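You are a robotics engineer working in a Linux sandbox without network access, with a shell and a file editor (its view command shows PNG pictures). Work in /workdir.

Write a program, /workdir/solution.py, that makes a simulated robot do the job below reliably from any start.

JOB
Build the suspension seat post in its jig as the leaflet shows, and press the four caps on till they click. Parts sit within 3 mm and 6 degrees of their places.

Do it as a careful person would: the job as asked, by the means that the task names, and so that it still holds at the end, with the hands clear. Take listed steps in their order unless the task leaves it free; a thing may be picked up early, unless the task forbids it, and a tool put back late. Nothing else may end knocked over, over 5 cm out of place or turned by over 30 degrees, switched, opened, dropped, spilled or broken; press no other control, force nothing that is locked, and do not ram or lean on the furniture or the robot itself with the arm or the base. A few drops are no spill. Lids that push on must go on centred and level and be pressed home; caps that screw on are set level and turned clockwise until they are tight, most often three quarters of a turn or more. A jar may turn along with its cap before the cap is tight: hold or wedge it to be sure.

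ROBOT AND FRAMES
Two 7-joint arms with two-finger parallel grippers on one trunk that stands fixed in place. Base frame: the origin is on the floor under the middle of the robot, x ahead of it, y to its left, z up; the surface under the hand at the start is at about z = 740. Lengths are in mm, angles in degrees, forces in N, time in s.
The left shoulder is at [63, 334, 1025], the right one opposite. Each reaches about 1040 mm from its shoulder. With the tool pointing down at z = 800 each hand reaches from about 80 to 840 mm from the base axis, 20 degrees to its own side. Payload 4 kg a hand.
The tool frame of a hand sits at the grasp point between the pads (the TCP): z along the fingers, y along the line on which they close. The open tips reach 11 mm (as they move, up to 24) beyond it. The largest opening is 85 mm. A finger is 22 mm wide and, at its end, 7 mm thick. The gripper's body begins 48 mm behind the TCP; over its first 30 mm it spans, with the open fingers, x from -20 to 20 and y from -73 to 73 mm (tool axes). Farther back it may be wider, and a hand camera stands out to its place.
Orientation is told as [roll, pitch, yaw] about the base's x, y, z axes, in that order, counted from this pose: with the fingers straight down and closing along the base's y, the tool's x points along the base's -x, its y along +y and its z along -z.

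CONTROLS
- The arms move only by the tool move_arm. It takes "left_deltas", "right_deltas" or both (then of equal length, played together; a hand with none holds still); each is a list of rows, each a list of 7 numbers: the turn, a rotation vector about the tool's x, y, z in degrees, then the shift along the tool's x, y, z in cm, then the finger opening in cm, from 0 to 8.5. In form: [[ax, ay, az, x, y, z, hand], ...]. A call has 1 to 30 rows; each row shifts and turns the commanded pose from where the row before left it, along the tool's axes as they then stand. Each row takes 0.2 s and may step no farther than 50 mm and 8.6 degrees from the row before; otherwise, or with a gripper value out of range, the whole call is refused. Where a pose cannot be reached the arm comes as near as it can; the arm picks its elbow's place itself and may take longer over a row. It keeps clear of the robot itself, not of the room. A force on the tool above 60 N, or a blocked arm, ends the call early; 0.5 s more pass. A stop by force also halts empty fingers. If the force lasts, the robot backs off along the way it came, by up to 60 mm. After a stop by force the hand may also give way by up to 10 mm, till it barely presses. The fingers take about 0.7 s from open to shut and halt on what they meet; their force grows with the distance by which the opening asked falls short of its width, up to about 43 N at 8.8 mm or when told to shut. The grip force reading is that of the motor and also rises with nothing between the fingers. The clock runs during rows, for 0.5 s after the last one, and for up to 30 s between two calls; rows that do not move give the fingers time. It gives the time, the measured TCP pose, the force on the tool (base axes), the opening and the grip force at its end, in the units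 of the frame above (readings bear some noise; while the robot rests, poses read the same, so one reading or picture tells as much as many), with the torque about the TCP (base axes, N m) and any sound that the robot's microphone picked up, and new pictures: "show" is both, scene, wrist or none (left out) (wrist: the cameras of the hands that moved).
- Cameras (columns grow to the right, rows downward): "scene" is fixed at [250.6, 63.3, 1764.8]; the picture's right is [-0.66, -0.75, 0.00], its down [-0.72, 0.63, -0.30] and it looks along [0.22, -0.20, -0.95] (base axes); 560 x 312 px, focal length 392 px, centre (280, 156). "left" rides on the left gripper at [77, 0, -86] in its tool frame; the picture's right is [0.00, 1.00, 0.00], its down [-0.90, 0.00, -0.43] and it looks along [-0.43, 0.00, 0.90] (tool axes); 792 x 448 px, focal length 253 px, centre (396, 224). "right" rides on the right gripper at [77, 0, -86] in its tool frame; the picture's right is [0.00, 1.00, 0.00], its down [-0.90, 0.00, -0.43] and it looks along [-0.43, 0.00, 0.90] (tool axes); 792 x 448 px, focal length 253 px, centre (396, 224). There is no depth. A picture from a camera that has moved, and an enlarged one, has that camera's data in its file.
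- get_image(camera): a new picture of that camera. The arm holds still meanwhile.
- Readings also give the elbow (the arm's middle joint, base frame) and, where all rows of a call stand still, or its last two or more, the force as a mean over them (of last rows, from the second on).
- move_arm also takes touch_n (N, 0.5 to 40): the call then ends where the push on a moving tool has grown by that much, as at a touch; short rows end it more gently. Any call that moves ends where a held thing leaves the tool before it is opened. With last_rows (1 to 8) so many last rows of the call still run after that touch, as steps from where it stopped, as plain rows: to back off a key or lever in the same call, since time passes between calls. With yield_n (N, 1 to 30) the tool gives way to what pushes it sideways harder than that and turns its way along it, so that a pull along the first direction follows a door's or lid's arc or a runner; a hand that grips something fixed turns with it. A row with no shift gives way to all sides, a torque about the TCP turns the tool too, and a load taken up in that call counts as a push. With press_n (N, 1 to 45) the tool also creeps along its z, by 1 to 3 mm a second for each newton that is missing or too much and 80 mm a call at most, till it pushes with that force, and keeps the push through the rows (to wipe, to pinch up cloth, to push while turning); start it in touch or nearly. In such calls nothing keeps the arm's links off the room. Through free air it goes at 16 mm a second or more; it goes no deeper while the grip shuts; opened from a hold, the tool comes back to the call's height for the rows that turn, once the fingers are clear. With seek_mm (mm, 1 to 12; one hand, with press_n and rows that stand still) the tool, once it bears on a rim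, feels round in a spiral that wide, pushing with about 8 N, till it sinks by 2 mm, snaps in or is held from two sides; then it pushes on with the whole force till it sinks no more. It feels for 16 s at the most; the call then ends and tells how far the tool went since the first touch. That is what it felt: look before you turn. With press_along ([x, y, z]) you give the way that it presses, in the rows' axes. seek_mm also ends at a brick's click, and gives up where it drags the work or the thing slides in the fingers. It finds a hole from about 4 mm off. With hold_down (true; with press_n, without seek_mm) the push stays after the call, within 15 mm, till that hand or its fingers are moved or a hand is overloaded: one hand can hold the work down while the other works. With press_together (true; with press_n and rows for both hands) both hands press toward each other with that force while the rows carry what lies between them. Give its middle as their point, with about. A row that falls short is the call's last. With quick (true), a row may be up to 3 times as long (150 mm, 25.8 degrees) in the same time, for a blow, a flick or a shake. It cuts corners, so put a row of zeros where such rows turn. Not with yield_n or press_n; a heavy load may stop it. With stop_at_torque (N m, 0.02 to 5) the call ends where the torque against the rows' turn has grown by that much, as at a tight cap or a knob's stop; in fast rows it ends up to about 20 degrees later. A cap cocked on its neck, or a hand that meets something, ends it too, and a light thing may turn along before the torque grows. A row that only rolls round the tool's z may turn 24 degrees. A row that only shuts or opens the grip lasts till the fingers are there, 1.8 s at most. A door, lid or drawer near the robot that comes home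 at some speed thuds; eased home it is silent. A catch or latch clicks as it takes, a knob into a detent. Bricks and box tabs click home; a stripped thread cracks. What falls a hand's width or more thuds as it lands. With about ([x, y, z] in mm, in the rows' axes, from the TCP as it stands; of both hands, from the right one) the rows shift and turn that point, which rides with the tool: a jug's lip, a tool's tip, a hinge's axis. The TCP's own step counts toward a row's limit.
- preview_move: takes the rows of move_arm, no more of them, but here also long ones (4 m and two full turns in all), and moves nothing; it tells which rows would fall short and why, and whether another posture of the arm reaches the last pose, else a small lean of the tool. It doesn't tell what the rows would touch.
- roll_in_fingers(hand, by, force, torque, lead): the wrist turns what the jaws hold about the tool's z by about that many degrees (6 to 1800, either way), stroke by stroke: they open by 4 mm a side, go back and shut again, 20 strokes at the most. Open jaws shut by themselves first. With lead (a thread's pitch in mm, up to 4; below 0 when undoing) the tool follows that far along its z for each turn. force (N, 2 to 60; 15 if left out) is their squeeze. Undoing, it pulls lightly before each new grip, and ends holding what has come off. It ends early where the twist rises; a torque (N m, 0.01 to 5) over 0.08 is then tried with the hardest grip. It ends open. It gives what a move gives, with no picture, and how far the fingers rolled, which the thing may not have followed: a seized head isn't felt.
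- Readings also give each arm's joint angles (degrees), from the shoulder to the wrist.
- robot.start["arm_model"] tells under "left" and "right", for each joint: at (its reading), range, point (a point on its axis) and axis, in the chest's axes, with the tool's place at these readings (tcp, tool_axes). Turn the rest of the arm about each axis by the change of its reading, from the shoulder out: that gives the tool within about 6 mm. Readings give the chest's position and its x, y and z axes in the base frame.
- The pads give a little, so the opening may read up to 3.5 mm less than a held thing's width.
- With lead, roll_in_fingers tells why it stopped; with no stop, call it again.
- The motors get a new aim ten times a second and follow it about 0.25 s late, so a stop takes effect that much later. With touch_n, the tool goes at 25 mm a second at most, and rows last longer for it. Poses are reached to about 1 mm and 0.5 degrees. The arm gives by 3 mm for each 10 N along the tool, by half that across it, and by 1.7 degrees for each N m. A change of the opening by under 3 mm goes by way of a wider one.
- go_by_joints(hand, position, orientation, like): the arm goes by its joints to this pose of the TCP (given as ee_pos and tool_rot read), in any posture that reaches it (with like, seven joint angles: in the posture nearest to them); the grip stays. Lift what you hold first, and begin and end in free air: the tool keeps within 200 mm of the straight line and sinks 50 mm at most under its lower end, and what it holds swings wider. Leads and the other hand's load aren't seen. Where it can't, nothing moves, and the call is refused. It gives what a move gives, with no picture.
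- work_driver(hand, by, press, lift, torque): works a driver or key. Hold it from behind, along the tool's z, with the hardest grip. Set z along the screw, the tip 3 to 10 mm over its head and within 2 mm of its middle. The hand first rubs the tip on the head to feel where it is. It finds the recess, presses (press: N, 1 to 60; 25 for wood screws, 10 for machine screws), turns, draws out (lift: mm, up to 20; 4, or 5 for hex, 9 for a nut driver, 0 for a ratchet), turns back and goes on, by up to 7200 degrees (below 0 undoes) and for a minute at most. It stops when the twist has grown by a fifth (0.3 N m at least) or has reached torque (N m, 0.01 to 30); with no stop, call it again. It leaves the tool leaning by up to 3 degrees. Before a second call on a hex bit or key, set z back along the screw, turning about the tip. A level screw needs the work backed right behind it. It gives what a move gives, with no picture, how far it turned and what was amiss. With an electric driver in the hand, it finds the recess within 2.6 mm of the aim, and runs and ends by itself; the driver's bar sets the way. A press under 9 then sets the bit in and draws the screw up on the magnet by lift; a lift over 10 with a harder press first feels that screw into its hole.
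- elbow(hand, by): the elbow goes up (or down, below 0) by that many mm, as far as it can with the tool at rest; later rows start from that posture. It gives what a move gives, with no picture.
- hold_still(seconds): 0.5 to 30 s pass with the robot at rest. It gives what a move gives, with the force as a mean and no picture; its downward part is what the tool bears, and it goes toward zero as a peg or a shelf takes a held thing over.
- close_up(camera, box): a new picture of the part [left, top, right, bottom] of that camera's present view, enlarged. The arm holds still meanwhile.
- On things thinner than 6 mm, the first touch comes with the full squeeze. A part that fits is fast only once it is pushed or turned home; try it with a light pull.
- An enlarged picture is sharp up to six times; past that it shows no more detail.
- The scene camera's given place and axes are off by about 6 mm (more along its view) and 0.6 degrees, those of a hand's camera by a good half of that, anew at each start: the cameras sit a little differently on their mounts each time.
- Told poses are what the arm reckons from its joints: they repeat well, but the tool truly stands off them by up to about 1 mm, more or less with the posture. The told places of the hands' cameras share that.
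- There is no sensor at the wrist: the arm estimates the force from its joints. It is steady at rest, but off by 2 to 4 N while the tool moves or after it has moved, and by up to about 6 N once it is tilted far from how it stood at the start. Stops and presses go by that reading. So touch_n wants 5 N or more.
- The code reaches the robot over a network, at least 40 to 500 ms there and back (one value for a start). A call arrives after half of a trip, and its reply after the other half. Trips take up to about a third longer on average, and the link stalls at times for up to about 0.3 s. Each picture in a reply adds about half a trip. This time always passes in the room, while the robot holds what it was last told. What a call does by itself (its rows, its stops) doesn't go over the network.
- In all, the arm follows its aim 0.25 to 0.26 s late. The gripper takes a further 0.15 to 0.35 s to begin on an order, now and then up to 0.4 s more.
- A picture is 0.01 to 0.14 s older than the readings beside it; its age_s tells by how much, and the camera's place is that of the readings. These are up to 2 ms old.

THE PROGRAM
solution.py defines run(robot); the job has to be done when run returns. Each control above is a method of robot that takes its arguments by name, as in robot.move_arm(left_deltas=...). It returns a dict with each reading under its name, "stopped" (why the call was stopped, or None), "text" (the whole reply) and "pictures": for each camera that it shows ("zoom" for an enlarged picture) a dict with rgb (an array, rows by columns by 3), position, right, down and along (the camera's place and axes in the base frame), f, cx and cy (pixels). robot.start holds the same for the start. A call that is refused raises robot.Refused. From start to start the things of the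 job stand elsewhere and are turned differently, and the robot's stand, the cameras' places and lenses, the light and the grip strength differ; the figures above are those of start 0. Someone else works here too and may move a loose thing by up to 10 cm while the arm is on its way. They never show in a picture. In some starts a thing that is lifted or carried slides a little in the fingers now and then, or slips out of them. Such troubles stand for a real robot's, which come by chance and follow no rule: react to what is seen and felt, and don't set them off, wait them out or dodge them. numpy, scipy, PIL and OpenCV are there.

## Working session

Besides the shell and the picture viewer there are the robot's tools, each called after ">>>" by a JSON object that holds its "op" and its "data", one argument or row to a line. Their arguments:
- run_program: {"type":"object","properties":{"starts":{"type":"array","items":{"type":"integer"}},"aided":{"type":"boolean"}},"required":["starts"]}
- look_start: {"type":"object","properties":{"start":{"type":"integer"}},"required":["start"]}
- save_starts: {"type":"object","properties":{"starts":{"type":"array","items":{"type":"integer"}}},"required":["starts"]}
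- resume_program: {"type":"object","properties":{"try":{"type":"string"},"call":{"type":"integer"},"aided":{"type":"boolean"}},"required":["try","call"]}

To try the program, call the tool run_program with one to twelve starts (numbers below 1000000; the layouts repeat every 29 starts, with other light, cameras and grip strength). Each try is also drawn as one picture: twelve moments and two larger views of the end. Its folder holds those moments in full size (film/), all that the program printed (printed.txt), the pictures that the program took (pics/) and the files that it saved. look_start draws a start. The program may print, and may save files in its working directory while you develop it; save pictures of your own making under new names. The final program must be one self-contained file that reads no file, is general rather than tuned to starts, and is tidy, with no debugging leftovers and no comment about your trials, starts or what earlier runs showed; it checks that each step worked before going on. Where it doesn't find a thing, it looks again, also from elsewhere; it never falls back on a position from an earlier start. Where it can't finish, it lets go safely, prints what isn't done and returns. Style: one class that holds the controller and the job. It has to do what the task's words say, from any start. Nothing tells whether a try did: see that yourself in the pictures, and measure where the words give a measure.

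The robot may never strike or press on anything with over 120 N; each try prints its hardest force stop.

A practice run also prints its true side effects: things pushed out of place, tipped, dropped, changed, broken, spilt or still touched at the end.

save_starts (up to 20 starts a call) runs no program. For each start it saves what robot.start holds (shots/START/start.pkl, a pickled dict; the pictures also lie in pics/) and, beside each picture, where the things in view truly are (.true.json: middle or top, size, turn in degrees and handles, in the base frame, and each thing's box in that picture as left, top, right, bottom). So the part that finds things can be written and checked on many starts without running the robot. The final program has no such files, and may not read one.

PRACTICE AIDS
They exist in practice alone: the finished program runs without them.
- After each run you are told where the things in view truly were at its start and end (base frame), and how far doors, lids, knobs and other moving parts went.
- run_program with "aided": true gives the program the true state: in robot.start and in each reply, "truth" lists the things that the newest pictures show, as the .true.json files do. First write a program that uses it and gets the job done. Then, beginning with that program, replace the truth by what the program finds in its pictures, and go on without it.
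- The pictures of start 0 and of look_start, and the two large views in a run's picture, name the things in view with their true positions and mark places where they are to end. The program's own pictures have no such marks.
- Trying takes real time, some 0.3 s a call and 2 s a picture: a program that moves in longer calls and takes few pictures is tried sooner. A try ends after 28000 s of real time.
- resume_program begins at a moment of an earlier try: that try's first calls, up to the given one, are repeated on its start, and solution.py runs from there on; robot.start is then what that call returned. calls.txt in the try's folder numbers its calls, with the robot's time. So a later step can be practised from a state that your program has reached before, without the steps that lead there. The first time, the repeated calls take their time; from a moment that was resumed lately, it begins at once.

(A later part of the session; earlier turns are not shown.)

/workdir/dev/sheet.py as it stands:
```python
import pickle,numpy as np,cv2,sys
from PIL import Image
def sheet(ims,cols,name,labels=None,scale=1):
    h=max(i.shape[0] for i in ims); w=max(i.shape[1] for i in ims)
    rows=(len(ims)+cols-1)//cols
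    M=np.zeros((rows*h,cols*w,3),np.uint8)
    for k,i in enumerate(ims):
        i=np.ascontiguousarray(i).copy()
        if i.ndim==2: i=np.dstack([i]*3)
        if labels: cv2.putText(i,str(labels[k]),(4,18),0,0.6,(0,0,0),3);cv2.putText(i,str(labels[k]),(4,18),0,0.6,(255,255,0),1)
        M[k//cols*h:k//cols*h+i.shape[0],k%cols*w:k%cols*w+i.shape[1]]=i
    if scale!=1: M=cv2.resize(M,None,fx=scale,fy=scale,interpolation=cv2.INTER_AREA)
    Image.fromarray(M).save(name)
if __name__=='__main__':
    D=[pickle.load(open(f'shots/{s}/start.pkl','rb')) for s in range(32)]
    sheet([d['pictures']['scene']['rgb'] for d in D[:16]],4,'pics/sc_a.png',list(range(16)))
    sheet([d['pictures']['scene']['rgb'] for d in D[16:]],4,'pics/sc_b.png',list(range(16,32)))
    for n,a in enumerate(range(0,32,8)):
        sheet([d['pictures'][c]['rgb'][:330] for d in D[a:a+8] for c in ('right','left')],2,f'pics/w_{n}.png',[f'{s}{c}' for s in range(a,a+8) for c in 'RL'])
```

```bash
cd /workdir; cat src/a_geometry.py src/d_motion.py
```

```text
"""Builds the suspension seat post in its jig with two arms.

Poses are 4 x 4 matrices in the base frame; lengths are in mm, angles in degrees.
The jig's frame has its origin on the plate, amid the four recesses, and y toward the rest.
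"""
from functools import cache
from itertools import product
from types import SimpleNamespace as Record

import cv2
import numpy as np
from numpy.linalg import inv, norm
from scipy.optimize import least_squares
from scipy.spatial.transform import Rotation

# ---------------------------------------------------------------- poses

UP = np.array([0., 0., 1.])
DOWNWARD = np.diag([-1., 1., -1., 1.])


def pose(at=(0, 0, 0), yaw=0, tilt=0, roll=0):
    turn = np.radians([yaw, tilt, roll])
    (a, b, c), (d, e, f) = np.cos(turn), np.sin(turn)
    return np.array([[a * b, a * e * f - d * c, a * e * c + d * f, at[0]],
                     [d * b, d * e * f + a * c, d * e * c - a * f, at[1]],
                     [-e, b * f, b * c, at[2]], [0, 0, 0, 1]])


def tool_pose(at, yaw=0, tilt=0, roll=0):
    """A tool that points down; a tilt above 0 raises the camera's side."""
    return pose(at, yaw, tilt, roll) @ DOWNWARD


def angles(T):
    """Yaw, tilt and roll of a pose."""
    return np.degrees([np.arctan2(T[1, 0], T[0, 0]), -np.arcsin(np.clip(T[2, 0], -1, 1)),
                       np.arctan2(T[2, 1], T[2, 2])])


def twist(x):
    T = pose(x[:3])
    T[:3, :3] = cv2.Rodrigues(np.array(x[3:], float))[0]
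    return T


def untwist(T):
    return np.r_[T[:3, 3], Rotation.from_matrix(T[:3, :3]).as_rotvec()]


def apart(A, B):
    """Distance and angle between two poses."""
    x = untwist(inv(A) @ B)
    return norm(x[:3]), np.degrees(norm(x[3:]))


def put(T, points):
    return np.asarray(points) @ T[:3, :3].T + T[:3, 3]


def raised(T, by):
    return pose(UP * by) @ T


def lean(T):
    """Angle between a pose's z axis and the vertical."""
    return np.degrees(np.arccos(np.clip(T[..., 2, 2], -1, 1)))


def wrap(angle):
    return (angle + 180) % 360 - 180


# ---------------------------------------------------------------- shapes

def arc(x, y, radius, start=0, end=360):
    t = np.radians(np.linspace(start, end, abs(end - start) // 12 + 2))
    return np.c_[x + radius * np.cos(t), y + radius * np.sin(t)]


def frame(x0, x1, y0, y1):
    return np.array([[x0, y0], [x1, y0], [x1, y1], [x0, y1], [x0, y0]], float)


def prism(outline, z0, z1):
    return np.vstack([np.c_[outline, np.full(len(outline), z)] for z in (z0, z1)])


def column(outline, z0, z1, step=3):
    """A prism with points all over its side."""
    ring = trace([np.vstack([outline, outline[:1]])], 0, step)[:, :2]
    return np.vstack([np.c_[ring, np.full(len(ring), z)]
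                      for z in np.linspace(z0, z1, int((z1 - z0) / step / 2) + 2)])


def block(x0, x1, y0, y1, z0, z1):
    return prism(frame(x0, x1, y0, y1)[:4], z0, z1)


def skin(x0, x1, y0, y1, z0, z1, step):
    """Points all over the faces of a box."""
    ticks = [np.linspace(a, b, int(abs(b - a) / step) + 2)
             for a, b in ((x0, x1), (y0, y1), (z0, z1))]
    grid = np.stack(np.meshgrid(*ticks), -1).reshape(-1, 3)
    return grid[((grid == [x0, y0, z0]) | (grid == [x1, y1, z1])).any(1)]


def trace(lines, z, step=1.5):
    """Edge samples (point, direction) along level lines."""
    out = []
    for line in map(np.asarray, lines):
        s = np.r_[0, np.cumsum(norm(np.diff(line, axis=0), axis=1))]
        t = np.linspace(0, s[-1], int(s[-1] / step) + 2)
        q = np.c_[np.interp(t, s, line[:, 0]), np.interp(t, s, line[:, 1]), np.full(len(t), z)]
        out.append(np.c_[(q[1:] + q[:-1]) / 2, np.diff(q, axis=0) / t[1]])
    return np.vstack(out)


def carry(T, edges):
    return np.c_[put(T, edges[:, :3]), edges[:, 3:] @ T[:3, :3].T]


def turned(*profile):
    """The outline (radius, height, 1 at a crease) of a round part and its section as a map."""
    profile = np.array(profile, float)
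    section = cv2.fillPoly(np.zeros((220, 90), np.uint8), [np.int32(profile[:, :2] * 4 + [0, 4])], 1)
    return dict(profile=profile, section=cv2.erode(section, np.ones((3, 3))))


# The work board and what is fixed on it, in the jig's frame.
RECESSES = np.array([[-38.8, 31.7], [9.2, 31.7], [-9.2, -31.7], [38.8, -31.7]])
PLATE = (-60, 60, -67.8, 247.2)
JIG_Z, BOARD_Z, TABLE_Z = 766, 752, 740
BOARD = (-100, 220, -338, 382)
RACK = (40, 205, -248, -158)
TABLE = (-147, 520, -680, 720)
WOOD = [(-15, 15, -78, -68), (-15, 15, 247, 257), (-70, -60, 70, 110), (60, 70, 70, 110),
        (110, 190, -83, -43), (115, 185, 22, 42), (130, 170, 212, 232),
        (38, 208, -226, -220), (38, 208, -186, -180)]
HOLDERS = np.array([(x, y, -5) for x in (-65, -10) for y in (-133, -188)])
FENCES = [put(pose(at, yaw), block(10, 13, -13, 13, -9, 0))
          for at in HOLDERS for yaw in range(0, 360, 90)]
SLABS = [block(*BOARD, -26, -14), block(*PLATE, -14, 0)]
FIXTURES = [block(*at, -14, -5) for at in WOOD] + [block(-36, 6, 211, 229, 0, 18)]
RIMS = [np.linspace(slab[i], slab[i // 4 * 4 + (i + 1) % 4], 30)
        for slab in SLABS + [block(*TABLE, -26, -26)] for i in range(8)]
RIMS += [prism(arc(*at, 9.75), 0, 0) for at in RECESSES]

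SEAT = np.vstack([arc(-24, 0, 11.8, 90, 270), [[-.9, -11.8], [-.9, -18.3]],
                  arc(14.8, -31.7, 19.7, 137, 43), [[30.7, -18.3], [30.7, -9.8]],
                  arc(24, 0, 11.8, -55, 48)])
BORES = [arc(-24, 0, 5.65), arc(24, 0, 5.65)]
LINK = np.vstack([arc(0, 35, 10, 0, 180), arc(0, -35, 10, 180, 360), [[10, 35]]])
LINK_FOOT = trace([LINK, arc(0, 35, 5.6)[::-1], arc(0, -35, 5.6)[::-1]], 0)
POST_HEAD = np.vstack([[[-13.4, 28.6], [-13.4, 11.8]], SEAT, arc(24, 0, 11.8, 48, 90),
                       [[13.4, 11.8], [13.4, 28.6]]])
CRADLE = np.vstack([arc(28.3, 23.3, 3.5, 0, 90), arc(-28.3, 23.3, 3.5, 90, 180),
                    [[-31.8, 8.8]], SEAT[4:], [[31.8, 23.3]]])
LEAFLET = pose(tilt=-60)

# height; edges or profile as seen; convex solids; attitudes (tilt, step of yaw) in which it rests
SHAPES = dict(
    pin=Record(
        height=50.8, **turned((0, 0, 0), (7.6, 0, 1), (9, 1, 0), (9, 6.8, 1), (5, 6.8, 1),
                              (5, 47.5, 0), (3, 50.8, 1), (0, 50.8, 0)),
        solids=[column(arc(0, 0, 9), 0, 6.8, 1), column(arc(0, 0, 5), 6.8, 50, 1.5)],
        span=26, likely=.3, attitudes=[(0, 360), (96, 9)],
        leanings=[(110, 12), (78, 12), (57, 15), (22, 24)]),
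    cap=Record(
        height=12.6, **turned((0, 9, 0), (5.2, 9, 0), (5.2, 1.2, 0), (6.3, 0, 1), (9, 0, 1),
                              (9, 10.8, 0), (7.5, 12.6, 0), (0, 12.6, 0)),
        solids=[column(arc(0, 0, 9), 0, 12.6, 1)],
        span=12, likely=.42, attitudes=[(0, 360), (90, 15), (180, 360)],
        leanings=[(45, 30), (135, 30)]),
    damper=Record(
        height=24.5, **turned((0, 0, 0), (16.5, 0, 1), (19, 2.6, 1), (19, 21.9, 1),
                              (16.5, 24.5, 1), (0, 24.5, 0)),
        solids=[np.vstack([column(arc(0, 0, 16.5), 0, 24.5), column(arc(0, 0, 19), 2.6, 21.9, 2)])],
        span=22, likely=.33, attitudes=[(0, 360), (90, 15)], leanings=[(25, 24), (58, 24)]),
    link=Record(
        height=5, edges=trace([LINK, arc(0, 35, 5.6), arc(0, -35, 5.6)], 5),
        solids=[column(LINK, 0, 5, .8)], span=32, likely=.5, attitudes=[(0, 4)], leanings=[]),
    post=Record(
        height=25, edges=trace([POST_HEAD] + BORES, 25),
        solids=[column(POST_HEAD, 0, 25, 2),
                put(pose((0, 0, 12.5), roll=-90), column(arc(0, 0, 13.6), 28, 250, 4))],
        span=36, likely=.52, attitudes=[(0, 4)], leanings=[]),
    cradle=Record(
        height=25, edges=trace([CRADLE, frame(-30, 30, 15.2, 22.2)] + BORES, 25),
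        solids=[column(CRADLE, 0, 25, 2)], span=34, likely=.52, attitudes=[(0, 5)], leanings=[]),
    jig=Record(
        height=0, edges=np.vstack([trace([arc(*at, 9.75) for at in RECESSES], 0),
                                   trace([frame(*PLATE)], 0, 3)])),
    board=Record(
        height=0, edges=np.vstack([trace([frame(*BOARD)], -14, 6), trace([frame(*PLATE)], 0, 6),
                                   trace([frame(*at) for at in WOOD], -5, 6),
                                   trace([frame(-13, 13, -13, 13) + at[:2] for at in HOLDERS],
                                         -5, 6)])),
    leaflet=Record(
        height=0, edges=carry(LEAFLET, trace([frame(0, 305, -210, 210)[[1, 0, 3, 2]]], 3, 5)),
        solids=[put(LEAFLET, block(s, s + 13, -210, 210, 0, 4)) for s in range(0, 305, 13)]))

NEEDED = dict(link=4, damper=1, post=1, cradle=1, pin=4, cap=4)
ROUND = ('pin', 'cap', 'damper')


def solids(kind, T):
    return [put(T, solid) for solid in SHAPES[kind].solids]


def middle(kind, T):
    return put(T, UP * SHAPES[kind].height / 2)


def resting(kind, at, yaw, tilt):
    """A thing's pose with its middle at a point."""
    return pose(at, yaw, tilt) @ pose(-UP * SHAPES[kind].height / 2)


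def round_edges(shape, eye, step=1.3):
    """Outline and creases of a round part that show from a point given in its own frame."""
    r, z, crease = shape.profile.T
    nr, nz = np.diff(z), -np.diff(r)
    far, toward = np.hypot(*eye[:2]) + 1e-9, np.arctan2(eye[1], eye[0])
    out = []
    for i in range(1, len(r) - 1):
        t = np.linspace(0, 2 * np.pi, int(6.3 * r[i] / step), endpoint=False)
        a, b = [nr[k] * (far * np.cos(t - toward) - r[i]) + nz[k] * (eye[2] - z[i]) > 0
                for k in (i - 1, i)]
        t = t[(a ^ b) | (a & b & bool(crease[i]))]
        c, s = np.cos(t), np.sin(t)
        out.append(np.array([r[i] * c, r[i] * s, z[i] + 0 * c, -s, c, 0 * c]).T)
    for i in np.flatnonzero(nr > 0):
        graze = (r[i] - nz[i] * (eye[2] - z[i]) / nr[i]) / far
        length = np.hypot(nr[i], nz[i])
        if abs(graze) < 1 and length > step:
            u = np.arange(step / 2, length, step)[:, None]
            for t in toward + np.arccos(graze) * np.array([1, -1]):
                way = np.array([-nz[i] * np.cos(t), -nz[i] * np.sin(t), nr[i]]) / length
                foot = [r[i] * np.cos(t), r[i] * np.sin(t), z[i]]
                out.append(np.hstack([foot + u * way, way + 0 * u]))
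    edges = np.vstack(out)
    ray = eye - edges[:, :3]
    ray /= norm(ray, axis=1)[:, None]
    q = edges[:, None, :3] + ray[:, None] * 1.235 ** np.arange(20)[:, None]
    row = np.clip(q[..., 2] * 4 + 4.5, 0, 219).astype(int)
    column = np.minimum(np.hypot(q[..., 0], q[..., 1]) * 4 + .5, 89).astype(int)
    return edges[~shape.section[row, column].any(1)]


def seen_edges(kind, T, view):
    shape, eye = SHAPES[kind], put(inv(T), view.camera[:3, 3])
    edges = round_edges(shape, eye) if hasattr(shape, 'profile') else shape.edges
    if kind == 'link':
        sight = eye - LINK_FOOT[:, :3]
        edges = np.vstack([edges, LINK_FOOT[np.cross(sight, LINK_FOOT[:, 3:])[:, 2] > 0]])
    if kind == 'post':
        toward = np.arctan2(eye[2] - 12.5, eye[0])
        graze = np.arccos(min(1, 13.6 / np.hypot(eye[2] - 12.5, eye[0])))
        edges = np.vstack([edges] + [
            trace([[[13.6 * np.cos(t), 32], [13.6 * np.cos(t), 245]]], 12.5 + 13.6 * np.sin(t), 4)
            for t in (toward - graze, toward + graze)])
    edges = carry(T, edges)
    if kind in NEEDED:
        pixels, depth = project(view, edges[:, :3])
        cells = np.round(pixels * depth.mean() / view.f / 1.2) @ [1, 1e5]
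        edges = edges[np.sort(np.unique(cells, return_index=True)[1])]
    return edges


def finger_reach(width):
    """How far the fingertips stand out beyond the TCP."""
    return np.interp(width, [20, 40, 60, 85], [23.9, 22.2, 18.5, 10.8])


def finger_boxes(width):
    """Pads, finger backs and knuckles in the tool's frame."""
    tip, w = finger_reach(width), width / 2
    half = [(11, w, w + 7, tip - 38, tip), (11, w + 7, w + 14, tip - 46, tip - 6),
            (14, w + 7, w + 22, tip - 60, tip - 30), (18, w, w + 31, tip - 70, tip - 44)]
    return [(-x, x, side * y0, side * y1, z0, z1) for x, y0, y1, z0, z1 in half for side in (1, -1)]


# Palm, body, camera, cable box and wrist in the tool's frame.
HAND_BOXES = [(-20, 20, -45, 45, -60, -48), (-20, 20, -70, 70, -95, -60),
              (-38, 38, -38, 38, -130, -92), (38, 95, -22, 22, -115, -83),
              (-55, -28, -22, 22, -125, -83), (-45, 85, -48, 48, -185, -125),
              (-48, 48, -48, 48, -350, -185)]
HAND_SKIN = np.vstack([skin(*box, 13) for box in HAND_BOXES])


# ---------------------------------------------------------------- the arms

SIDE = dict(left=-1, right=1)
SHOULDER = {hand: np.array([63., -334 * side, 1025]) for hand, side in SIDE.items()}
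PARKING = {hand: tool_pose((280, -590 * side, 1020), -170 * side) for hand, side in SIDE.items()}
UPPER_ARM, FOREARM, HAND = 421, 314, 309
TRUNK = [block(-200, 110, -334, 334, TABLE_Z, 1100)]
TRUNK += [prism(arc(*at[:2], 85), TABLE_Z, 1100) for at in SHOULDER.values()]


def joints(hand, T):
    """Joint angles for tool poses with the elbow up, and how far they stay from their limits."""
    x, y, z = np.moveaxis(T[..., :3, 3] - HAND * T[..., :3, 2] - SHOULDER[hand], -1, 0)
    out, swing = np.hypot(x, y), np.arctan2(y, x)
    bend = (out ** 2 + z ** 2 - UPPER_ARM ** 2 - FOREARM ** 2) / (2 * UPPER_ARM * FOREARM)
    bend = np.arccos(np.clip(bend, -1, 1))
    lift = np.arctan2(out, z) - np.arctan2(np.sin(bend), UPPER_ARM / FOREARM + np.cos(bend))
    forearm = Rotation.from_euler('ZY', np.stack([swing, lift + bend], -1)).as_matrix()
    M = np.swapaxes(forearm, -1, -2) @ T[..., :3, :3]
    roll, spin = np.arctan2(M[..., 1, 2], M[..., 0, 2]), np.arctan2(M[..., 2, 1], -M[..., 2, 0])
    q = np.degrees([swing * SIDE[hand], lift, 0 * lift, bend, -roll * SIDE[hand],
                    np.arccos(np.clip(M[..., 2, 2], -1, 1)), np.pi - spin * SIDE[hand]])
    q[6] = wrap(q[6])
    spare = [q[3] - 14, 143 - q[3], 115 - abs(q[4]), q[5] - 14, 114 - q[5], 168 - abs(q[6])]
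    return q, np.min(spare, 0)


def to_polar(hand, T, last_joint):
    """A tool pose round the shoulder; the yaw is counted as the last joint has to turn."""
    x, y = T[:2, 3] - SHOULDER[hand][:2]
    swing = np.degrees(np.arctan2(y, x))
    yaw, tilt, roll = angles(T @ DOWNWARD)
    about = swing + SIDE[hand] * (last_joint + 180)
    return np.array([np.hypot(x, y), swing, T[2, 3], about + wrap(yaw - about), tilt, roll])


def from_polar(hand, p):
    x, y, _ = put(pose(SHOULDER[hand], p[1]), [p[0], 0, 0])
    return tool_pose((x, y, p[2]), *p[3:])


def eased(p):
    """The nearest polar pose that is upright and well within reach."""
    about = p[1] + np.sign(p[3] - p[1]) * np.clip(abs(p[3] - p[1]), 20, 340)
    far = np.sqrt(708 ** 2 - (max(p[2], 880) + HAND - 1025) ** 2)
    return np.array([np.clip(p[0], 275, far), p[1], p[2], about, 0, 0])


def shortfall(heights, T, cloud):
    """By how much a tool pose has to rise till its points are above the heights."""
    return -clearance(heights, put(T, cloud))


def route(hand, start, end, heights, cloud):
    """Poses from above one polar pose to above another, at a height that clears everything."""
    direct = abs(end[3] - start[3]) < 35 and abs(end[1] - start[1]) < 15
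    stops = [start, end] if direct else [start, eased(start), eased(end), end]
    steps = [start]
    for a, b in zip(stops, stops[1:]):
        way = np.hypot(b[0] - a[0], np.radians(b[1] - a[1]) * max(a[0], b[0]))
        count = int(np.ceil(max(way / 32, norm(b[3:] - a[3:]) / 7.5) - .01))
        steps += list(np.linspace(a, b, count + 1)[1:])
    level = max(p[2] + shortfall(heights, from_polar(hand, p), cloud) for p in steps)
    return [from_polar(hand, np.r_[p[:2], max(z, level), p[3:]])
            for p, z in zip(steps, np.linspace(start[2], end[2], len(steps)))]


def subdivide(start, poses, step):
    """Poses so close together that each is one row."""
    path = []
    for a, b in zip([start] + poses, poses):
        x = untwist(inv(a) @ b)
        count = int(max(norm(x[:3]) / step, np.degrees(norm(x[3:])) / 8.2)) + 1
        path += [a @ twist(x * k / count) for k in range(1, count + 1)]
    return path


# ---------------------------------------------------------------- grips

# width in the fingers; point pinched; yaws of the tool there; how far the tips may pass that point;
# for round parts, the stretch of the axis that can be pinched and how much of it has to be
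GRIPS = dict(
    pin=Record(width=10, at=(0, 0, 32), yaws=[0], depths=(7, 4, 1, -2), axis=(10, 47, 7)),
    cap=Record(width=18, at=(0, 0, 6.3), yaws=[0], depths=(3.6, 2, .5, -1), axis=(.5, 10.8, 4)),
    damper=Record(width=38, at=(0, 0, 12.2), yaws=[0], depths=(4, 0, -4), axis=(3, 22, 8)),
    link=Record(width=20, at=(0, 0, 2.5), yaws=[90, -90], depths=(1.7,)),
    post=Record(width=27.2, at=(0, 85, 12.5), yaws=[90], depths=(8,)),
    cradle=Record(width=39, at=(-18, 7.5, 18), yaws=[0, 180], depths=(7,)))
OPEN_BY, RELEASE_BY = (13, 7), 8

# The leaflet's steps: each part's place in the jig's frame.
LINK_PLACES = [((RECESSES[i] + RECESSES[i + 2]) / 2, 25) for i in (0, 1)]
STEPS = [('pin', pose((*at, -7))) for at in RECESSES]
STEPS += [('link', pose((*at, 0), yaw)) for at, yaw in LINK_PLACES]
STEPS += [('post', pose((-14.8, 31.7, 5))), ('cradle', pose((14.8, -31.7, 5), 180)),
          ('damper', pose((0, 0, 5)))]
STEPS += [('link', pose((*at, 30), yaw)) for at, yaw in LINK_PLACES]
STEPS += [('cap', pose((*at, 36))) for at in RECESSES]


@cache
def finger_cloud(width, opening):
    """Points on the fingers as they close from an opening to a width."""
    return np.vstack([skin(*box, 3.7) if box[1] < 12 else skin(*box, 6)
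                      for size in (width, opening) for box in finger_boxes(size)])


@cache
def holds(kind):
    """Ways to hold a part: its poses in the tool's frame, and their costs."""
    grip, found = GRIPS[kind], []
    tip = finger_reach(grip.width)
    pitches = range(-180, 180, 6) if kind in ROUND else [0]
    offsets = (0, 2.5, -2.5, 5, -5, 8, -8) if kind in ROUND + ('link',) else [0]
    for yaw, pitch, offset, depth in product(grip.yaws, pitches, offsets, grip.depths):
        hold = inv(tool_pose(grip.at, yaw, pitch) @ pose((offset, 0, depth - tip)))
        cost = 1.5 * abs(offset) + 2 * (grip.depths[0] - depth)
        if kind in ROUND:
            x, _, z = put(hold, np.outer(np.arange(*grip.axis[:2], .25), UP)).T
            pinched = np.sum((abs(x) < 10.5) & (z < tip - .5)) / 4
            x, _, z = put(hold, SHAPES[kind].solids[0]).T
            if pinched < grip.axis[2] or kind == 'pin' and np.any((abs(x) < 13) & (z < tip + 2)):
                continue
            cost += 50 * max(0, 1 - pinched / grip.axis[2] / 1.8)
        found.append((hold, cost))
    return [np.array(values) for values in zip(*found)]


def spins(kind):
    """The turns about its own axis that leave a part as it was."""
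    step = 15 if kind in ROUND else 180 if kind == 'link' else 360
    return np.array([pose(yaw=yaw) for yaw in range(0, 360, step)])


def tidied(kind, T):
    """The same place of a part, told with a round part's y level and a two-faced one's z up."""
    if kind in ('damper', 'link') and T[2, 2] < 0:
        T = T @ pose(UP * SHAPES[kind].height, tilt=180)
    if kind not in ROUND:
        return T
    tilt = lean(T) if 4 < lean(T) < 176 else round(lean(T) / 180) * 180
    return resting(kind, middle(kind, T), np.degrees(np.arctan2(T[1, 2], T[0, 2])), tilt)


def make_room(bodies):
    """Height maps of the solids: plain, widened in steps for the fingers, and for the hand."""
    heights = height_map(bodies)
    return Record(fingers=[heights] + [widen(heights, by) for by in (2, 4, 8)],
                  hand=widen(heights, 8) + 8)


def awkwardness(hand, tools):
    """Costs of tool poses by their lean and by the joints, there and higher up."""
    spare = np.minimum(joints(hand, tools)[1], joints(hand, raised(tools, 70))[1])
    slant, roll = 180 - lean(tools), np.degrees(np.arcsin(np.minimum(abs(tools[:, 2, 1]), 1)))
    cost = .5 * slant + roll + 1.2 * np.maximum(0, 18 - spare)
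    return np.where((spare > 0) & (slant < 58) & (roll < 32), cost, np.inf)


def tightness(room, tool, kind, opening):
    """The cost of a tool pose by how little room the fingers have; infinite where it collides."""
    width = GRIPS[kind].width
    cloud = finger_cloud(width, width + opening)
    if shortfall(room.hand, tool, HAND_SKIN) < 0:
        for heights, cost in zip(room.fingers[::-1], (0, 5, 20, 60)):
            if shortfall(heights, tool, cloud) < -.3:
                return cost
    return np.inf


def best_release(hand, kind, hold, goals, room, come_from, may_drop):
    """Cost and tool pose of the best way to leave a held part at one of some poses."""
    tools = np.reshape(goals, (-1, 4, 4)) @ inv(hold)
    cost = awkwardness(hand, tools) + .04 * abs(joints(hand, tools)[0][6] - come_from)
    best, width = (np.inf, None), GRIPS[kind].width
    for i in np.argsort(cost)[:40]:
        if cost[i] >= best[0]:
            break
        drop = 0
        if may_drop:
            cloud = finger_cloud(width, width + RELEASE_BY)
            drop = max(0, shortfall(room.fingers[0], tools[i], cloud) + 1)
        tool = raised(tools[i], drop)
        total = cost[i] + 8 * drop + tightness(room, tool, kind, RELEASE_BY)
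        if total < best[0] and drop < 6:
            best = total, tool
    return best


def free_spots(jig, heights, near, radius):
    """Level places on the board that are empty and stay so, the nearest first."""
    x, y = np.meshgrid(np.arange(BOARD[0] + 45, BOARD[1] - 40, 23.),
                       np.arange(BOARD[2] + 45, BOARD[3] - 40, 23.))
    spots = put(jig, np.c_[x.ravel(), y.ravel(), np.full(x.size, BOARD_Z - JIG_Z)])
    heights = height_map(solids('post', jig @ dict(STEPS)['post']), heights)
    spots = spots[height_at(widen(heights, radius), spots) < BOARD_Z + 1]
    chosen = []
    for spot in spots[np.argsort(norm(spots - near, axis=1))]:
        if all(norm(spot - other) > 45 for other in chosen):
            chosen.append(spot)
    return chosen[:10]


def rests(hand, kind, tilt, spots, room):
    """Poses in which a part may be left on the spots so that it is easy to take up again."""
    if not tilt:
        return [pose(spot, yaw) for spot in spots for yaw in range(0, 360, 30)]
    height = -np.vstack(solids(kind, resting(kind, (0, 0, 0), 0, tilt)))[:, 2].min()
    goals = []
    for spot, yaw, side in product(spots, range(0, 360, 30), (1, -1)):
        again = tool_pose(spot + UP * 15, yaw, 45 * side) @ pose(-UP * 24)
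        if awkwardness(hand, again[None]) < 42 and tightness(room, again, kind, 13) < 10:
            goals.append(resting(kind, spot + UP * height, yaw, tilt * side))
    return goals


def plan_pick(hand, part, goals, room, last_joint, failed, may_drop):
    """The cheapest pair of a grip on a part and a release at one of the goals, or None."""
    poses, costs = holds(part.kind)
    goals = np.reshape(goals, (-1, 4, 4))
    steep = np.max(-goals[:, 2, :3] @ poses[:, 2, :3].T, 0, initial=-1)
    usable = steep > np.cos(np.radians(58 if may_drop else 26))
    poses, costs = poses[usable], costs[usable]
    tools = (part.pose @ spins(part.kind))[:, None] @ inv(poses)
    tools, which = tools.reshape(-1, 4, 4), np.tile(np.arange(len(poses)), len(tools))
    if not len(tools):
        return None
    turn = joints(hand, tools)[0][6]
    cost = costs[which] + awkwardness(hand, tools) + .04 * abs(turn - last_joint)
    for tool in failed:
        near = norm(tools[:, :3, 3] - tool[:3, 3], axis=1) < 20
        cost += 45 * near * (np.sum(tools[:, :3, :3] * tool[:3, :3], (1, 2)) > 2.7)
    best, releases = Record(cost=np.inf), {}
    for i in np.argsort(cost)[:1500]:
        if cost[i] >= best.cost:
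            break
        total, opening = min((cost[i] + 2 * (OPEN_BY[0] - by)
                              + tightness(room, tools[i], part.kind, by), by) for by in OPEN_BY)
        if total < best.cost:
            hold = poses[which[i]]
            if which[i] not in releases:
                releases[which[i]] = best_release(hand, part.kind, hold, goals, room, turn[i],
                                                  may_drop)
            extra, release = releases[which[i]]
            if total + extra < best.cost:
                best = Record(cost=total + extra, hand=hand, tool=tools[i], hold=hold,
                              opening=opening, release=release, rest=may_drop)
    return best if best.cost < np.inf else None
```

```bash
cd /workdir; cat src/b_vision.py; cat dev/debug.py; cat dev/tr.sh; cat dev/lib.py
```

```text
# ---------------------------------------------------------------- pictures

def told_camera(picture):
    T = np.eye(4)
    T[:3] = np.transpose([picture[key] for key in ('right', 'down', 'along', 'position')])
    return T


def gradients(rgb):
    """The colour gradient's tensor (xx, xy, yy), without soft shadows, and its level in noise."""
    smooth = cv2.GaussianBlur(np.sqrt(rgb.astype(np.float32) + 4), (0, 0), 1)
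    gx, gy = cv2.Sobel(smooth, -1, 1, 0) / 8, cv2.Sobel(smooth, -1, 0, 1) / 8
    tensor = np.dstack([(gx * gx).sum(2), (gx * gy).sum(2), (gy * gy).sum(2)])
    slope = np.sqrt(tensor[..., 0] + tensor[..., 2]) + 1e-6
    sharp = cv2.morphologyEx(slope, cv2.MORPH_TOPHAT, np.ones((5, 5))) / slope
    return tensor * np.minimum(1.5 * sharp, 1)[..., None] ** 2, 6 * max(np.median(slope), .02) ** 2


def edge_power(tensor, noise, nx, ny):
    """Strength of the edge across a direction, and how clear it is, from 0 to 1."""
    xx, xy, yy = np.moveaxis(tensor, -1, 0)
    power = np.maximum(xx * nx * nx + 2 * xy * nx * ny + yy * ny * ny, 0)
    share = power / (xx + yy + 1e-9)
    return np.sqrt(power), share * share * share * power / (power + noise)


def make_view(picture, camera, depth, hidden=()):
    """A picture made ready for things about that far away; the hidden solids are masked."""
    rgb = np.asarray(picture['rgb'], np.uint8)
    view = Record(rgb=rgb, camera=camera, f=picture['f'], size=np.array(rgb.shape[1::-1]),
                  centre=np.array([picture['cx'], picture['cy']]) - .5)
    view.blind = cover(view, hidden, 2)
    view.tensor, view.noise = gradients(rgb)
    view.tensor[view.blind] = 0
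    view.shrink = min(1., depth / view.f / .55)
    small = cv2.resize(rgb, None, fx=view.shrink, fy=view.shrink, interpolation=cv2.INTER_AREA)
    tensor, noise = gradients(small)
    tensor[cv2.resize(np.uint8(view.blind), small.shape[1::-1]) > 0] = 0
    ways = np.arange(8) * np.pi / 8
    view.clear = []
    for nx, ny in np.float32([np.cos(ways), np.sin(ways)]).T:
        clear = cv2.dilate(edge_power(tensor, 3 * noise, nx, ny)[1], np.ones((3, 3)))
        view.clear.append(cv2.GaussianBlur(clear, (0, 0), .8))
    hue, colour, light = cv2.split(cv2.cvtColor(cv2.blur(rgb, (3, 3)), cv2.COLOR_RGB2HSV))
    view.red = ((hue < 8) | (hue > 171)) & (colour > 90) & (light > 40)
    view.yellow = (hue > 15) & (hue < 30) & (colour > 150) & (light > 50)
    view.grey = (colour < 90) | (light < 45)
    return view


def without(view, mask):
    """The view with more of its pixels hidden."""
    small = cv2.resize(np.uint8(mask), view.clear[0].shape[::-1]) == 0
    return Record(**{**vars(view), 'blind': view.blind | mask, 'clear': view.clear * small,
                     'tensor': view.tensor * ~mask[..., None]})


def project(view, points):
    """Pixels and depths of points."""
    q = (np.asarray(points) - view.camera[:3, 3]) @ view.camera[:3, :3]
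    depth = np.maximum(q[..., 2:], 1)
    return view.centre + view.f * q[..., :2] / depth, depth[..., 0]


def on_level(view, pixels, z):
    """Where the rays through pixels meet a level plane."""
    q = (np.asarray(pixels, float) - view.centre) / view.f
    ray = q @ view.camera[:3, :2].T + view.camera[:3, 2]
    return view.camera[:3, 3] + ray * (z - view.camera[2, 3]) / np.minimum(ray[..., 2:], -1e-3)


def cover(view, bodies, rim=0):
    """The pixels that convex solids take up, with a rim."""
    mask = np.zeros(view.rgb.shape[:2], np.uint8)
    for body in bodies:
        pixels, depth = project(view, body)
        if (depth > 1).sum() > 2:
            pixels = np.clip(pixels[depth > 1], -2e4, 2e4)
            cv2.fillConvexPoly(mask, cv2.convexHull(np.int32(pixels + .5)), 1)
    return cv2.dilate(mask, np.ones((2 * rim + 1, 2 * rim + 1))) > 0


def flatten(view, edges):
    """Pixels, normals and depths of edge samples, and which of them the picture shows."""
    pixels, depth = project(view, edges[:, :3])
    way = project(view, edges[:, :3] + .1 * edges[:, 3:])[0] - pixels
    inside = ((pixels > 3) & (pixels < view.size - 4)).all(1)
    inside[inside] = ~view.blind[tuple(np.int32(pixels[inside, ::-1] + .5).T)]
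    return pixels, way[:, ::-1] * [1, -1] / (norm(way, axis=1)[:, None] + 1e-9), depth, inside


def observe(view, edges, reach):
    """For the samples in view: point, way in which it shifts the edge, offset found, weight."""
    pixels, normal, depth, inside = flatten(view, edges)
    points, pixels, normal, depth = edges[inside, :3], pixels[inside], normal[inside], depth[inside]
    if not len(points):
        return points, points, depth, depth
    span = max(2, reach * view.f / depth.mean())
    t = np.arange(-int(span) - 1, int(span) + 2)
    line = np.float32(pixels[:, None] + normal[:, None] * t[:, None])
    tensor = cv2.remap(view.tensor, line[..., 0], line[..., 1], cv2.INTER_LINEAR)
    power, clear = edge_power(tensor, view.noise, normal[:, :1], normal[:, 1:])
    before, here, after = power[:, :-2], power[:, 1:-1], power[:, 2:]
    clear = clear[:, 1:-1] * (here >= before) * (here > after)
    best = np.arange(len(points)), np.argmax(clear * here ** .25 * np.exp(-(t[1:-1] / span) ** 2), 1)
    between = (before - after)[best] / (2 * (before - 2 * here + after)[best] - 1e-9)
    offset = (t[best[1] + 1] + np.clip(between, -.5, .5)) * depth / view.f
    way = np.c_[normal, -(normal * (pixels - view.centre)).sum(1) / view.f] @ view.camera[:3, :3].T
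    return points, way, offset, clear[best]


def agreement(view, kind, T):
    """How well a picture shows a thing at a pose, from 0 to 1."""
    edges = seen_edges(kind, T, view)
    slack = max(.5, 1.2 * project(view, T[:3, 3])[1] / view.f)
    _, _, offset, weight = observe(view, edges, slack)
    least = .7 if kind in ROUND + ('link', 'cradle') else .35
    score = np.sum(weight * np.exp(-(offset / slack) ** 2)) / max(len(offset), least * len(edges))
    if kind not in NEEDED or not score:
        return score
    colour = {'link': view.red, 'damper': view.yellow}.get(kind, view.grey)
    area = cover(view, solids(kind, T)) & ~view.blind
    return score * min(1, colour[area].sum() / (.6 * area.sum() + 1))


def refine(views, kind, T, slack, reaches=(2.5, 1.2, .6), axes=np.eye(4)):
    """Draws a pose onto the edges in the pictures and returns its score and itself.

    slack tells how far it may be off along and about the three axes.
    """
    slack = np.r_[slack[:3], np.radians(slack[3:])]
    first, change, pivot = T, np.zeros(6), axes.copy()
    pivot[:3, 3] = middle(kind, T)
    for reach in reaches:
        points, way, offset, weight = map(np.concatenate, zip(
            *[observe(view, seen_edges(kind, T, view), reach) for view in views]))
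        way = way @ pivot[:3, :3]
        A = np.c_[way, np.cross(put(inv(pivot), points) - change[:3], way)]
        step = np.zeros(6)
        for _ in range(4):
            w = 4 * weight / (1 + (3 * (offset - A @ step) / reach) ** 2)
            step = np.linalg.solve(A.T @ (A * w[:, None]) + np.diag(slack ** -2.),
                                   A.T @ (w * offset) - change / slack ** 2)
        change += step
        T = pivot @ twist(change) @ inv(pivot) @ first
    return np.mean([agreement(view, kind, T) for view in views]), T


def slide(view, kind, T, radius):
    """Shifts a pose on its level, by up to radius, to where its outline fits best."""
    edges = seen_edges(kind, T, view)
    edges = edges[::len(edges) // 70 + 1]
    pixels, normal, _, _ = flatten(view, edges)
    centre = middle(kind, T)
    origin, depth = project(view, centre)
    r = int(min(radius * view.f / depth * view.shrink, 250)) + 1
    total = np.zeros((2 * r + 1, 2 * r + 1), np.float32)
    rows, columns = view.clear[0].shape
    ways = np.int32(np.round(np.arctan2(normal[:, 1], normal[:, 0]) * 8 / np.pi)) % 8
    for (u, v), way in zip(np.int32(np.floor((pixels + .5) * view.shrink)).tolist(), ways):
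        u0, u1, v0, v1 = max(u - r, 0), min(u + r + 1, columns), max(v - r, 0), min(v + r + 1, rows)
        if u0 < u1 and v0 < v1:
            total[v0 - v + r:v1 - v + r, u0 - u + r:u1 - u + r] += view.clear[way][v0:v1, u0:u1]
    _, best, _, at = cv2.minMaxLoc(total)
    found = on_level(view, origin + (np.array(at) - r) / view.shrink, centre[2])
    return best / len(edges), pose(found - centre) @ T


def locate_jig(view, rough):
    """Score and pose of the jig in one picture, up to 30 mm and 4 degrees from a rough pose."""
    trials = [slide(view, 'jig', rough @ pose(yaw=yaw), 30) for yaw in np.arange(-4, 5)]
    T = max(trials, key=lambda trial: trial[0])[1]
    return refine([view], 'jig', T, (4, 4, 8, 1, 1, 2), (4, 3, 2, 1, .6))


def calibrate(sightings, mount, jig):
    """The camera's true place on the hand and the jig's, from pairs of view and jig pose."""
    samples = []
    for view, T in sightings:
        points, way, offset, weight = observe(view, seen_edges('jig', T, view), .8)
        way = way @ view.camera[:3, :3]
        offset += np.sum(way * put(inv(view.camera), points), 1)
        samples.append((view.tool, put(inv(T), points), way, offset, np.sqrt(weight)))
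    level = pose((*jig[:2, 3], JIG_Z), angles(jig)[0])

    def errors(x):
        out = [x * [.6, .6, .6, 400, 400, 400, 0, 0, 50, 5000, 5000, 0]]
        for tool, points, way, offset, weight in samples:
            seen = put(inv(tool @ mount @ twist(x[:6])) @ level @ twist(x[6:]), points)
            out.append(weight * (np.sum(seen * way, 1) - offset))
        return np.concatenate(out)

    x = least_squares(errors, np.zeros(12), x_scale='jac').x
    return mount @ twist(x[:6]), level @ twist(x[6:])


def register(view, jig):
    """Shifts a far view's camera so that the board lies in it where it is known to be."""
    T = refine([view], 'board', jig, (3, 3, 1, .2, .2, .6), (6, 4, 2, 1))[1]
    view.camera = jig @ inv(T) @ view.camera


def locate_held(view, kind, hold):
    """The pose, in the tool's frame, of a part that may have slid between the pads."""
    firm, T = refine([view], kind, view.tool @ hold, (.6, .3, .12, .15, .15, .3), (1.5, .7),
                     view.tool)
    pinch, fits = put(hold, GRIPS[kind].at), [(0, T)]
    tilts, slack = ([0], .2) if kind == 'cap' else ((0, 12, -12), 4)
    for x, z, tilt in product(range(-12, 13, 4), range(-12, 13, 4), tilts):
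        if firm > .72 or np.hypot(x, z) > 15:
            continue
        start = view.tool @ pose(pinch + [x, 0, z], 0, tilt) @ pose(-pinch) @ hold
        score, slid = refine([view], kind, start, (2, .5, 2, .7, slack, .7), (3, 1.5, .7),
                             view.tool)
        shift, turn = apart(view.tool @ hold, slid)
        fits.append((score - .004 * shift - .002 * turn, slid))
    score, slid = max(fits, key=lambda fit: fit[0])
    return inv(view.tool) @ (slid if score > max(.3, 1.4 * firm) else T)


# ======== development only ========
import pickle as _pk, time as _time, traceback as _tb
_K={'pivot pin':'pin','pin cap':'cap','rubber damper':'damper','red link':'link','seat post':'post','saddle cradle':'cradle'}
_B=SeatPostBuilder; _LOG=open('log.txt','w'); _V=[]; _TR=[None]
def _l(*a): print(*a,file=_LOG,flush=True)
def _f(T): return '%s %s'%(T[:3,3].round(1),angles(T).round(1))
def _err(kind,T):
    if not _TR[0] or T is None: return ''
    c=put(T,{'post':[0,115.5,12.5],'cradle':[0,6.5,12.5]}.get(kind,UP*SHAPES[kind].height/2))
    L=[(norm(c-t['centre']),t) for t in _TR[0] if _K.get(t['name'])==kind]
    if not L: return 'notruth'
    d,t=min(L,key=lambda r:r[0]); return 'ERR %s tilt %.0f/%s'%((c-t['centre']-[0,0,.5]).round(1),lean(T),t['tilt'])
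class _R:
    def __init__(s,r): s.r=r; s.start=r.start; s.Refused=r.Refused
    def __getattr__(s,n):
        def f(**k):
            out=getattr(s.r,n)(**k)
            if n=='close_up': _TR[0]=out.get('truth'); s.pic=out['pictures']['zoom']
            if n=='move_arm':
                h='left' if 'left_deltas' in k else 'right'; o={a:b for a,b in k.items() if 'deltas' not in a and a!='press_along'}
                ex=[l for l in out['text'].split('\n') if l and not l.startswith(('left_','right_','time','chest','stopped','left joints','right joints'))]
                ex=[l for l in ex if l.strip() and 'truth' not in l[:8]]
                if o or out['stopped'] or any(l.startswith('heard') for l in ex): _l('     mv',out['time'],o,out[h+'_ee_pos'],'F',out[h+'_contact_force'],'w',out[h+'_gripper_width'],(out['stopped'] or '')[:60],str(ex)[:200] if ex else '')
            return out
        return f
def _wrap(name,after):
    g=getattr(_B,name)
    def f(self,*a,**k):
        t=_time.process_time()
        try: r=g(self,*a,**k)
        except RuntimeError as e:
            _l('  !!',name,self.now['time'],e); raise
        after(self,r,*a,**k); return r
    setattr(_B,name,f)
def _pic(s,v,at,span):
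    p={k:x for k,x in s.robot.pic.items() if k!='rgb'}; p['jpg']=cv2.imencode('.png',v.rgb)[1]
    v.n=len(_V); _V.append(dict(pic=p,camera=v.camera.copy(),tool=v.tool,hand=v.hand,width=s.width(),at=np.array(at),truth=_TR[0],time=s.now['time'],fits=[],built=set(s.built),jig=dict(s.jig)))
_wrap('picture',_pic)
_wrap('calibrate',lambda s,r,v:_l('cal',s.hand,s.now['time'],_f(s.jig[s.hand])))
_wrap('take_stock',lambda s,r,v,*a:_l('stock',s.now['time'],'pic',len(_V),' '.join('%s%d%s/%d'%(p.kind,p.score*100,str(middle(p.kind,p.pose).round().astype(int).tolist()).replace(' ',''),lean(p.pose)) for p in s.loose)))
_wrap('plan',lambda s,r,p,*a:_l('  plan',p.kind,_f(p.pose),'->',r and '%s cost %.0f rest %s pick %s put %s'%(r.hand,r.cost,r.rest,angles(r.tool@DOWNWARD).round(),angles(r.release@DOWNWARD).round())))
def _ins(s,r,p,g): _l('  inspect' if r else '  REFUTED',p.kind,'pic',len(_V)-1,'%.2f'%_S[0],_f(p.pose),_err(p.kind,p.pose)); _V[-1]['fits'].append((p.kind,p.pose))
_wrap('inspect',_ins)
_wrap('take',lambda s,r,p,pl:_l('  took',s.now['time'],s.width(),_f(s.held.hold)))
_wrap('confirm',lambda s,r,st:_l('DONE' if r else 'NOT','step',st,STEPS[st][0],s.now['time'],'click' if s.clicked else '','pic',len(_V)-1,'%.2f'%_S[1],_err(STEPS[st][0],s.frame()@STEPS[st][1]),'cpu %.0f'%_time.process_time()))
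for _n in ('set_down','put_back','press_cap','search_near'): _wrap(_n,lambda s,r,*a,_n=_n,**k:_l('  '+_n,s.now['time'],r))
for _n in ('reach','choose','insert','advance','recover'): _wrap(_n,lambda *a,**k:0)
_S=[0,0]; _bf=best_fit; _lh=locate_held; _rf=refine
def best_fit(*a): r=_bf(*a); _S[0]=r[0]; return r
def refine(*a,**k): r=_rf(*a,**k); _S[1]=r[0]; return r
def locate_held(v,kind,hold):
    r=_lh(v,kind,hold); c=UP*SHAPES[kind].height/2
    _l('  held',kind,'pic',v.n,'%.2f'%agreement(v,kind,v.tool@r),'shift',(put(r,c)-put(hold,c)).round(1),'turn',np.degrees(untwist(r@inv(hold))[3:]).round(1),_err(kind,v.tool@r),'prior',_err(kind,v.tool@hold))
    _V[v.n]['fits']+=[(kind,v.tool@r)]; _V[v.n]['hold']=hold; return r
def run(robot):
    np.set_printoptions(suppress=True,linewidth=200)
    try: _B(_R(robot)).run()
    except Exception: _l(_tb.format_exc()); print(_tb.format_exc()[-700:])
    _pk.dump(_V,open('views.pkl','wb'))
# troubles in a run's log: sh tr.sh RUN before after
grep -v "^stock\|^ *File\|^ *\^\|^ *~\|^Traceback\|try: r=g\|  plan \|^cal" /workdir/runs/$1/log.txt | grep -B${2:-3} -A${3:-3} "!!\|REFUTED\|NOT" | grep -v '!! \(advance\|reach\|insert\)' | sed 's/stopped in row [0-9]* ([a-z]* hand): //; s/  */ /g' | cut -c1-200
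import pickle,glob,sys,time,numpy as np
np.set_printoptions(precision=2,suppress=True,linewidth=200)
src=''.join(open(f).read() for f in sorted(glob.glob('/workdir/src/[a-z]_*.py')))
if open("/workdir/dev/sol.py").read()!=src: open("/workdir/dev/sol.py","w").write(src)
from sol import *
from sheet import sheet
ALL=[9,20,29,33,37,40,41,43,45,51,52,53,54,57]
KIND={'pivot pin':'pin','pin cap':'cap','rubber damper':'damper','red link':'link','seat post':'post','saddle cradle':'cradle'}
def load(s):
    D=pickle.load(open(f'/workdir/data/{s}.pkl','rb')); D['cal']=pickle.load(open(f'/workdir/data/cal{s}.pkl','rb')); return D
def view(D,k,depth=None):
    p=D['pics'][k]; cam=p['tool']@D['cal'][p['hand']][0]
    v=make_view(p,cam,depth or cam[2,3]-760,[put(p['tool'],block(*b)) for b in finger_boxes(p['width'])]); v.hand=p['hand']; v.tool=p['tool']; return v
def draw(v,kind,T,im=None,col=(255,0,255)):
    im=v.rgb.copy() if im is None else im
    for u in project(v,seen_edges(kind,T,v)[:,:3])[0]:
        if abs(u).max()<5000: cv2.circle(im,tuple(map(int,np.round(u*8))),5,col,-1,cv2.LINE_AA,3)
    return im
def truth_list(D):
    out=[]
    for t in D['things']:
        if t['name'] in KIND:
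            k=KIND[t['name']]; c=np.array(t['centre'],float)
            if k=='post': c=put(pose(c,t['yaw']+90),[0,-115.5,0])
            if k=='cradle': c=put(pose(c,t['yaw']+90),[0,-6.5,0])
            if not any(o[0]==k and norm(o[1]-c)<6 for o in out): out.append((k,c,t['tilt']))
    return out
def fit_leaflet(v,J):
    best=max((slide(v,'leaflet',J@pose((310,70,-25),y),110) for y in range(-24,25,3)),key=lambda r:r[0])
    return refine([v],'leaflet',best[1],(15,15,.3,.1,.1,4),(12,6,3,2))
def views(run):
    V=pickle.load(open(glob.glob(f'/workdir/runs/{run}*/views.pkl')[0] if '_' not in run else f'/workdir/runs/{run}/views.pkl','rb')); return V
def vw(r,depth=None):
    p=dict(r['pic']); p['rgb']=cv2.imdecode(p['jpg'],1)
    q=put(inv(r['camera']),r['at'])
    v=make_view(p,r['camera'].copy(),depth or q[2],[put(r['tool'],block(*b)) for b in finger_boxes(r['width'])]); v.hand=r['hand']; v.tool=r['tool']; return v
def show(run,ns,out='/tmp/s.png',cols=2,crop=None,over=True):
    V=views(run); ims=[]
    for n in ns:
        v=vw(V[n]); im=v.rgb.copy()
        if over:
            for k,T in V[n]['fits']: im=draw(v,k,T,im)
        if crop:
            c=project(v,V[n]['at'])[0].astype(int); c=np.clip(c,[crop,crop],v.size-crop); im=im[c[1]-crop:c[1]+crop,c[0]-crop:c[0]+crop].copy()
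        cv2.putText(im,str(n),(5,20),0,.7,(255,255,0),2); ims.append(im)
    while len(ims)%cols: ims.append(0*ims[0])
    h=max(i.shape[0] for i in ims); w=max(i.shape[1] for i in ims)
    ims=[np.pad(i,((0,h-i.shape[0]),(0,w-i.shape[1]),(0,0))) for i in ims]
    cv2.imwrite(out,np.vstack([np.hstack(ims[i:i+cols]) for i in range(0,len(ims),cols)])[...,::-1])
```

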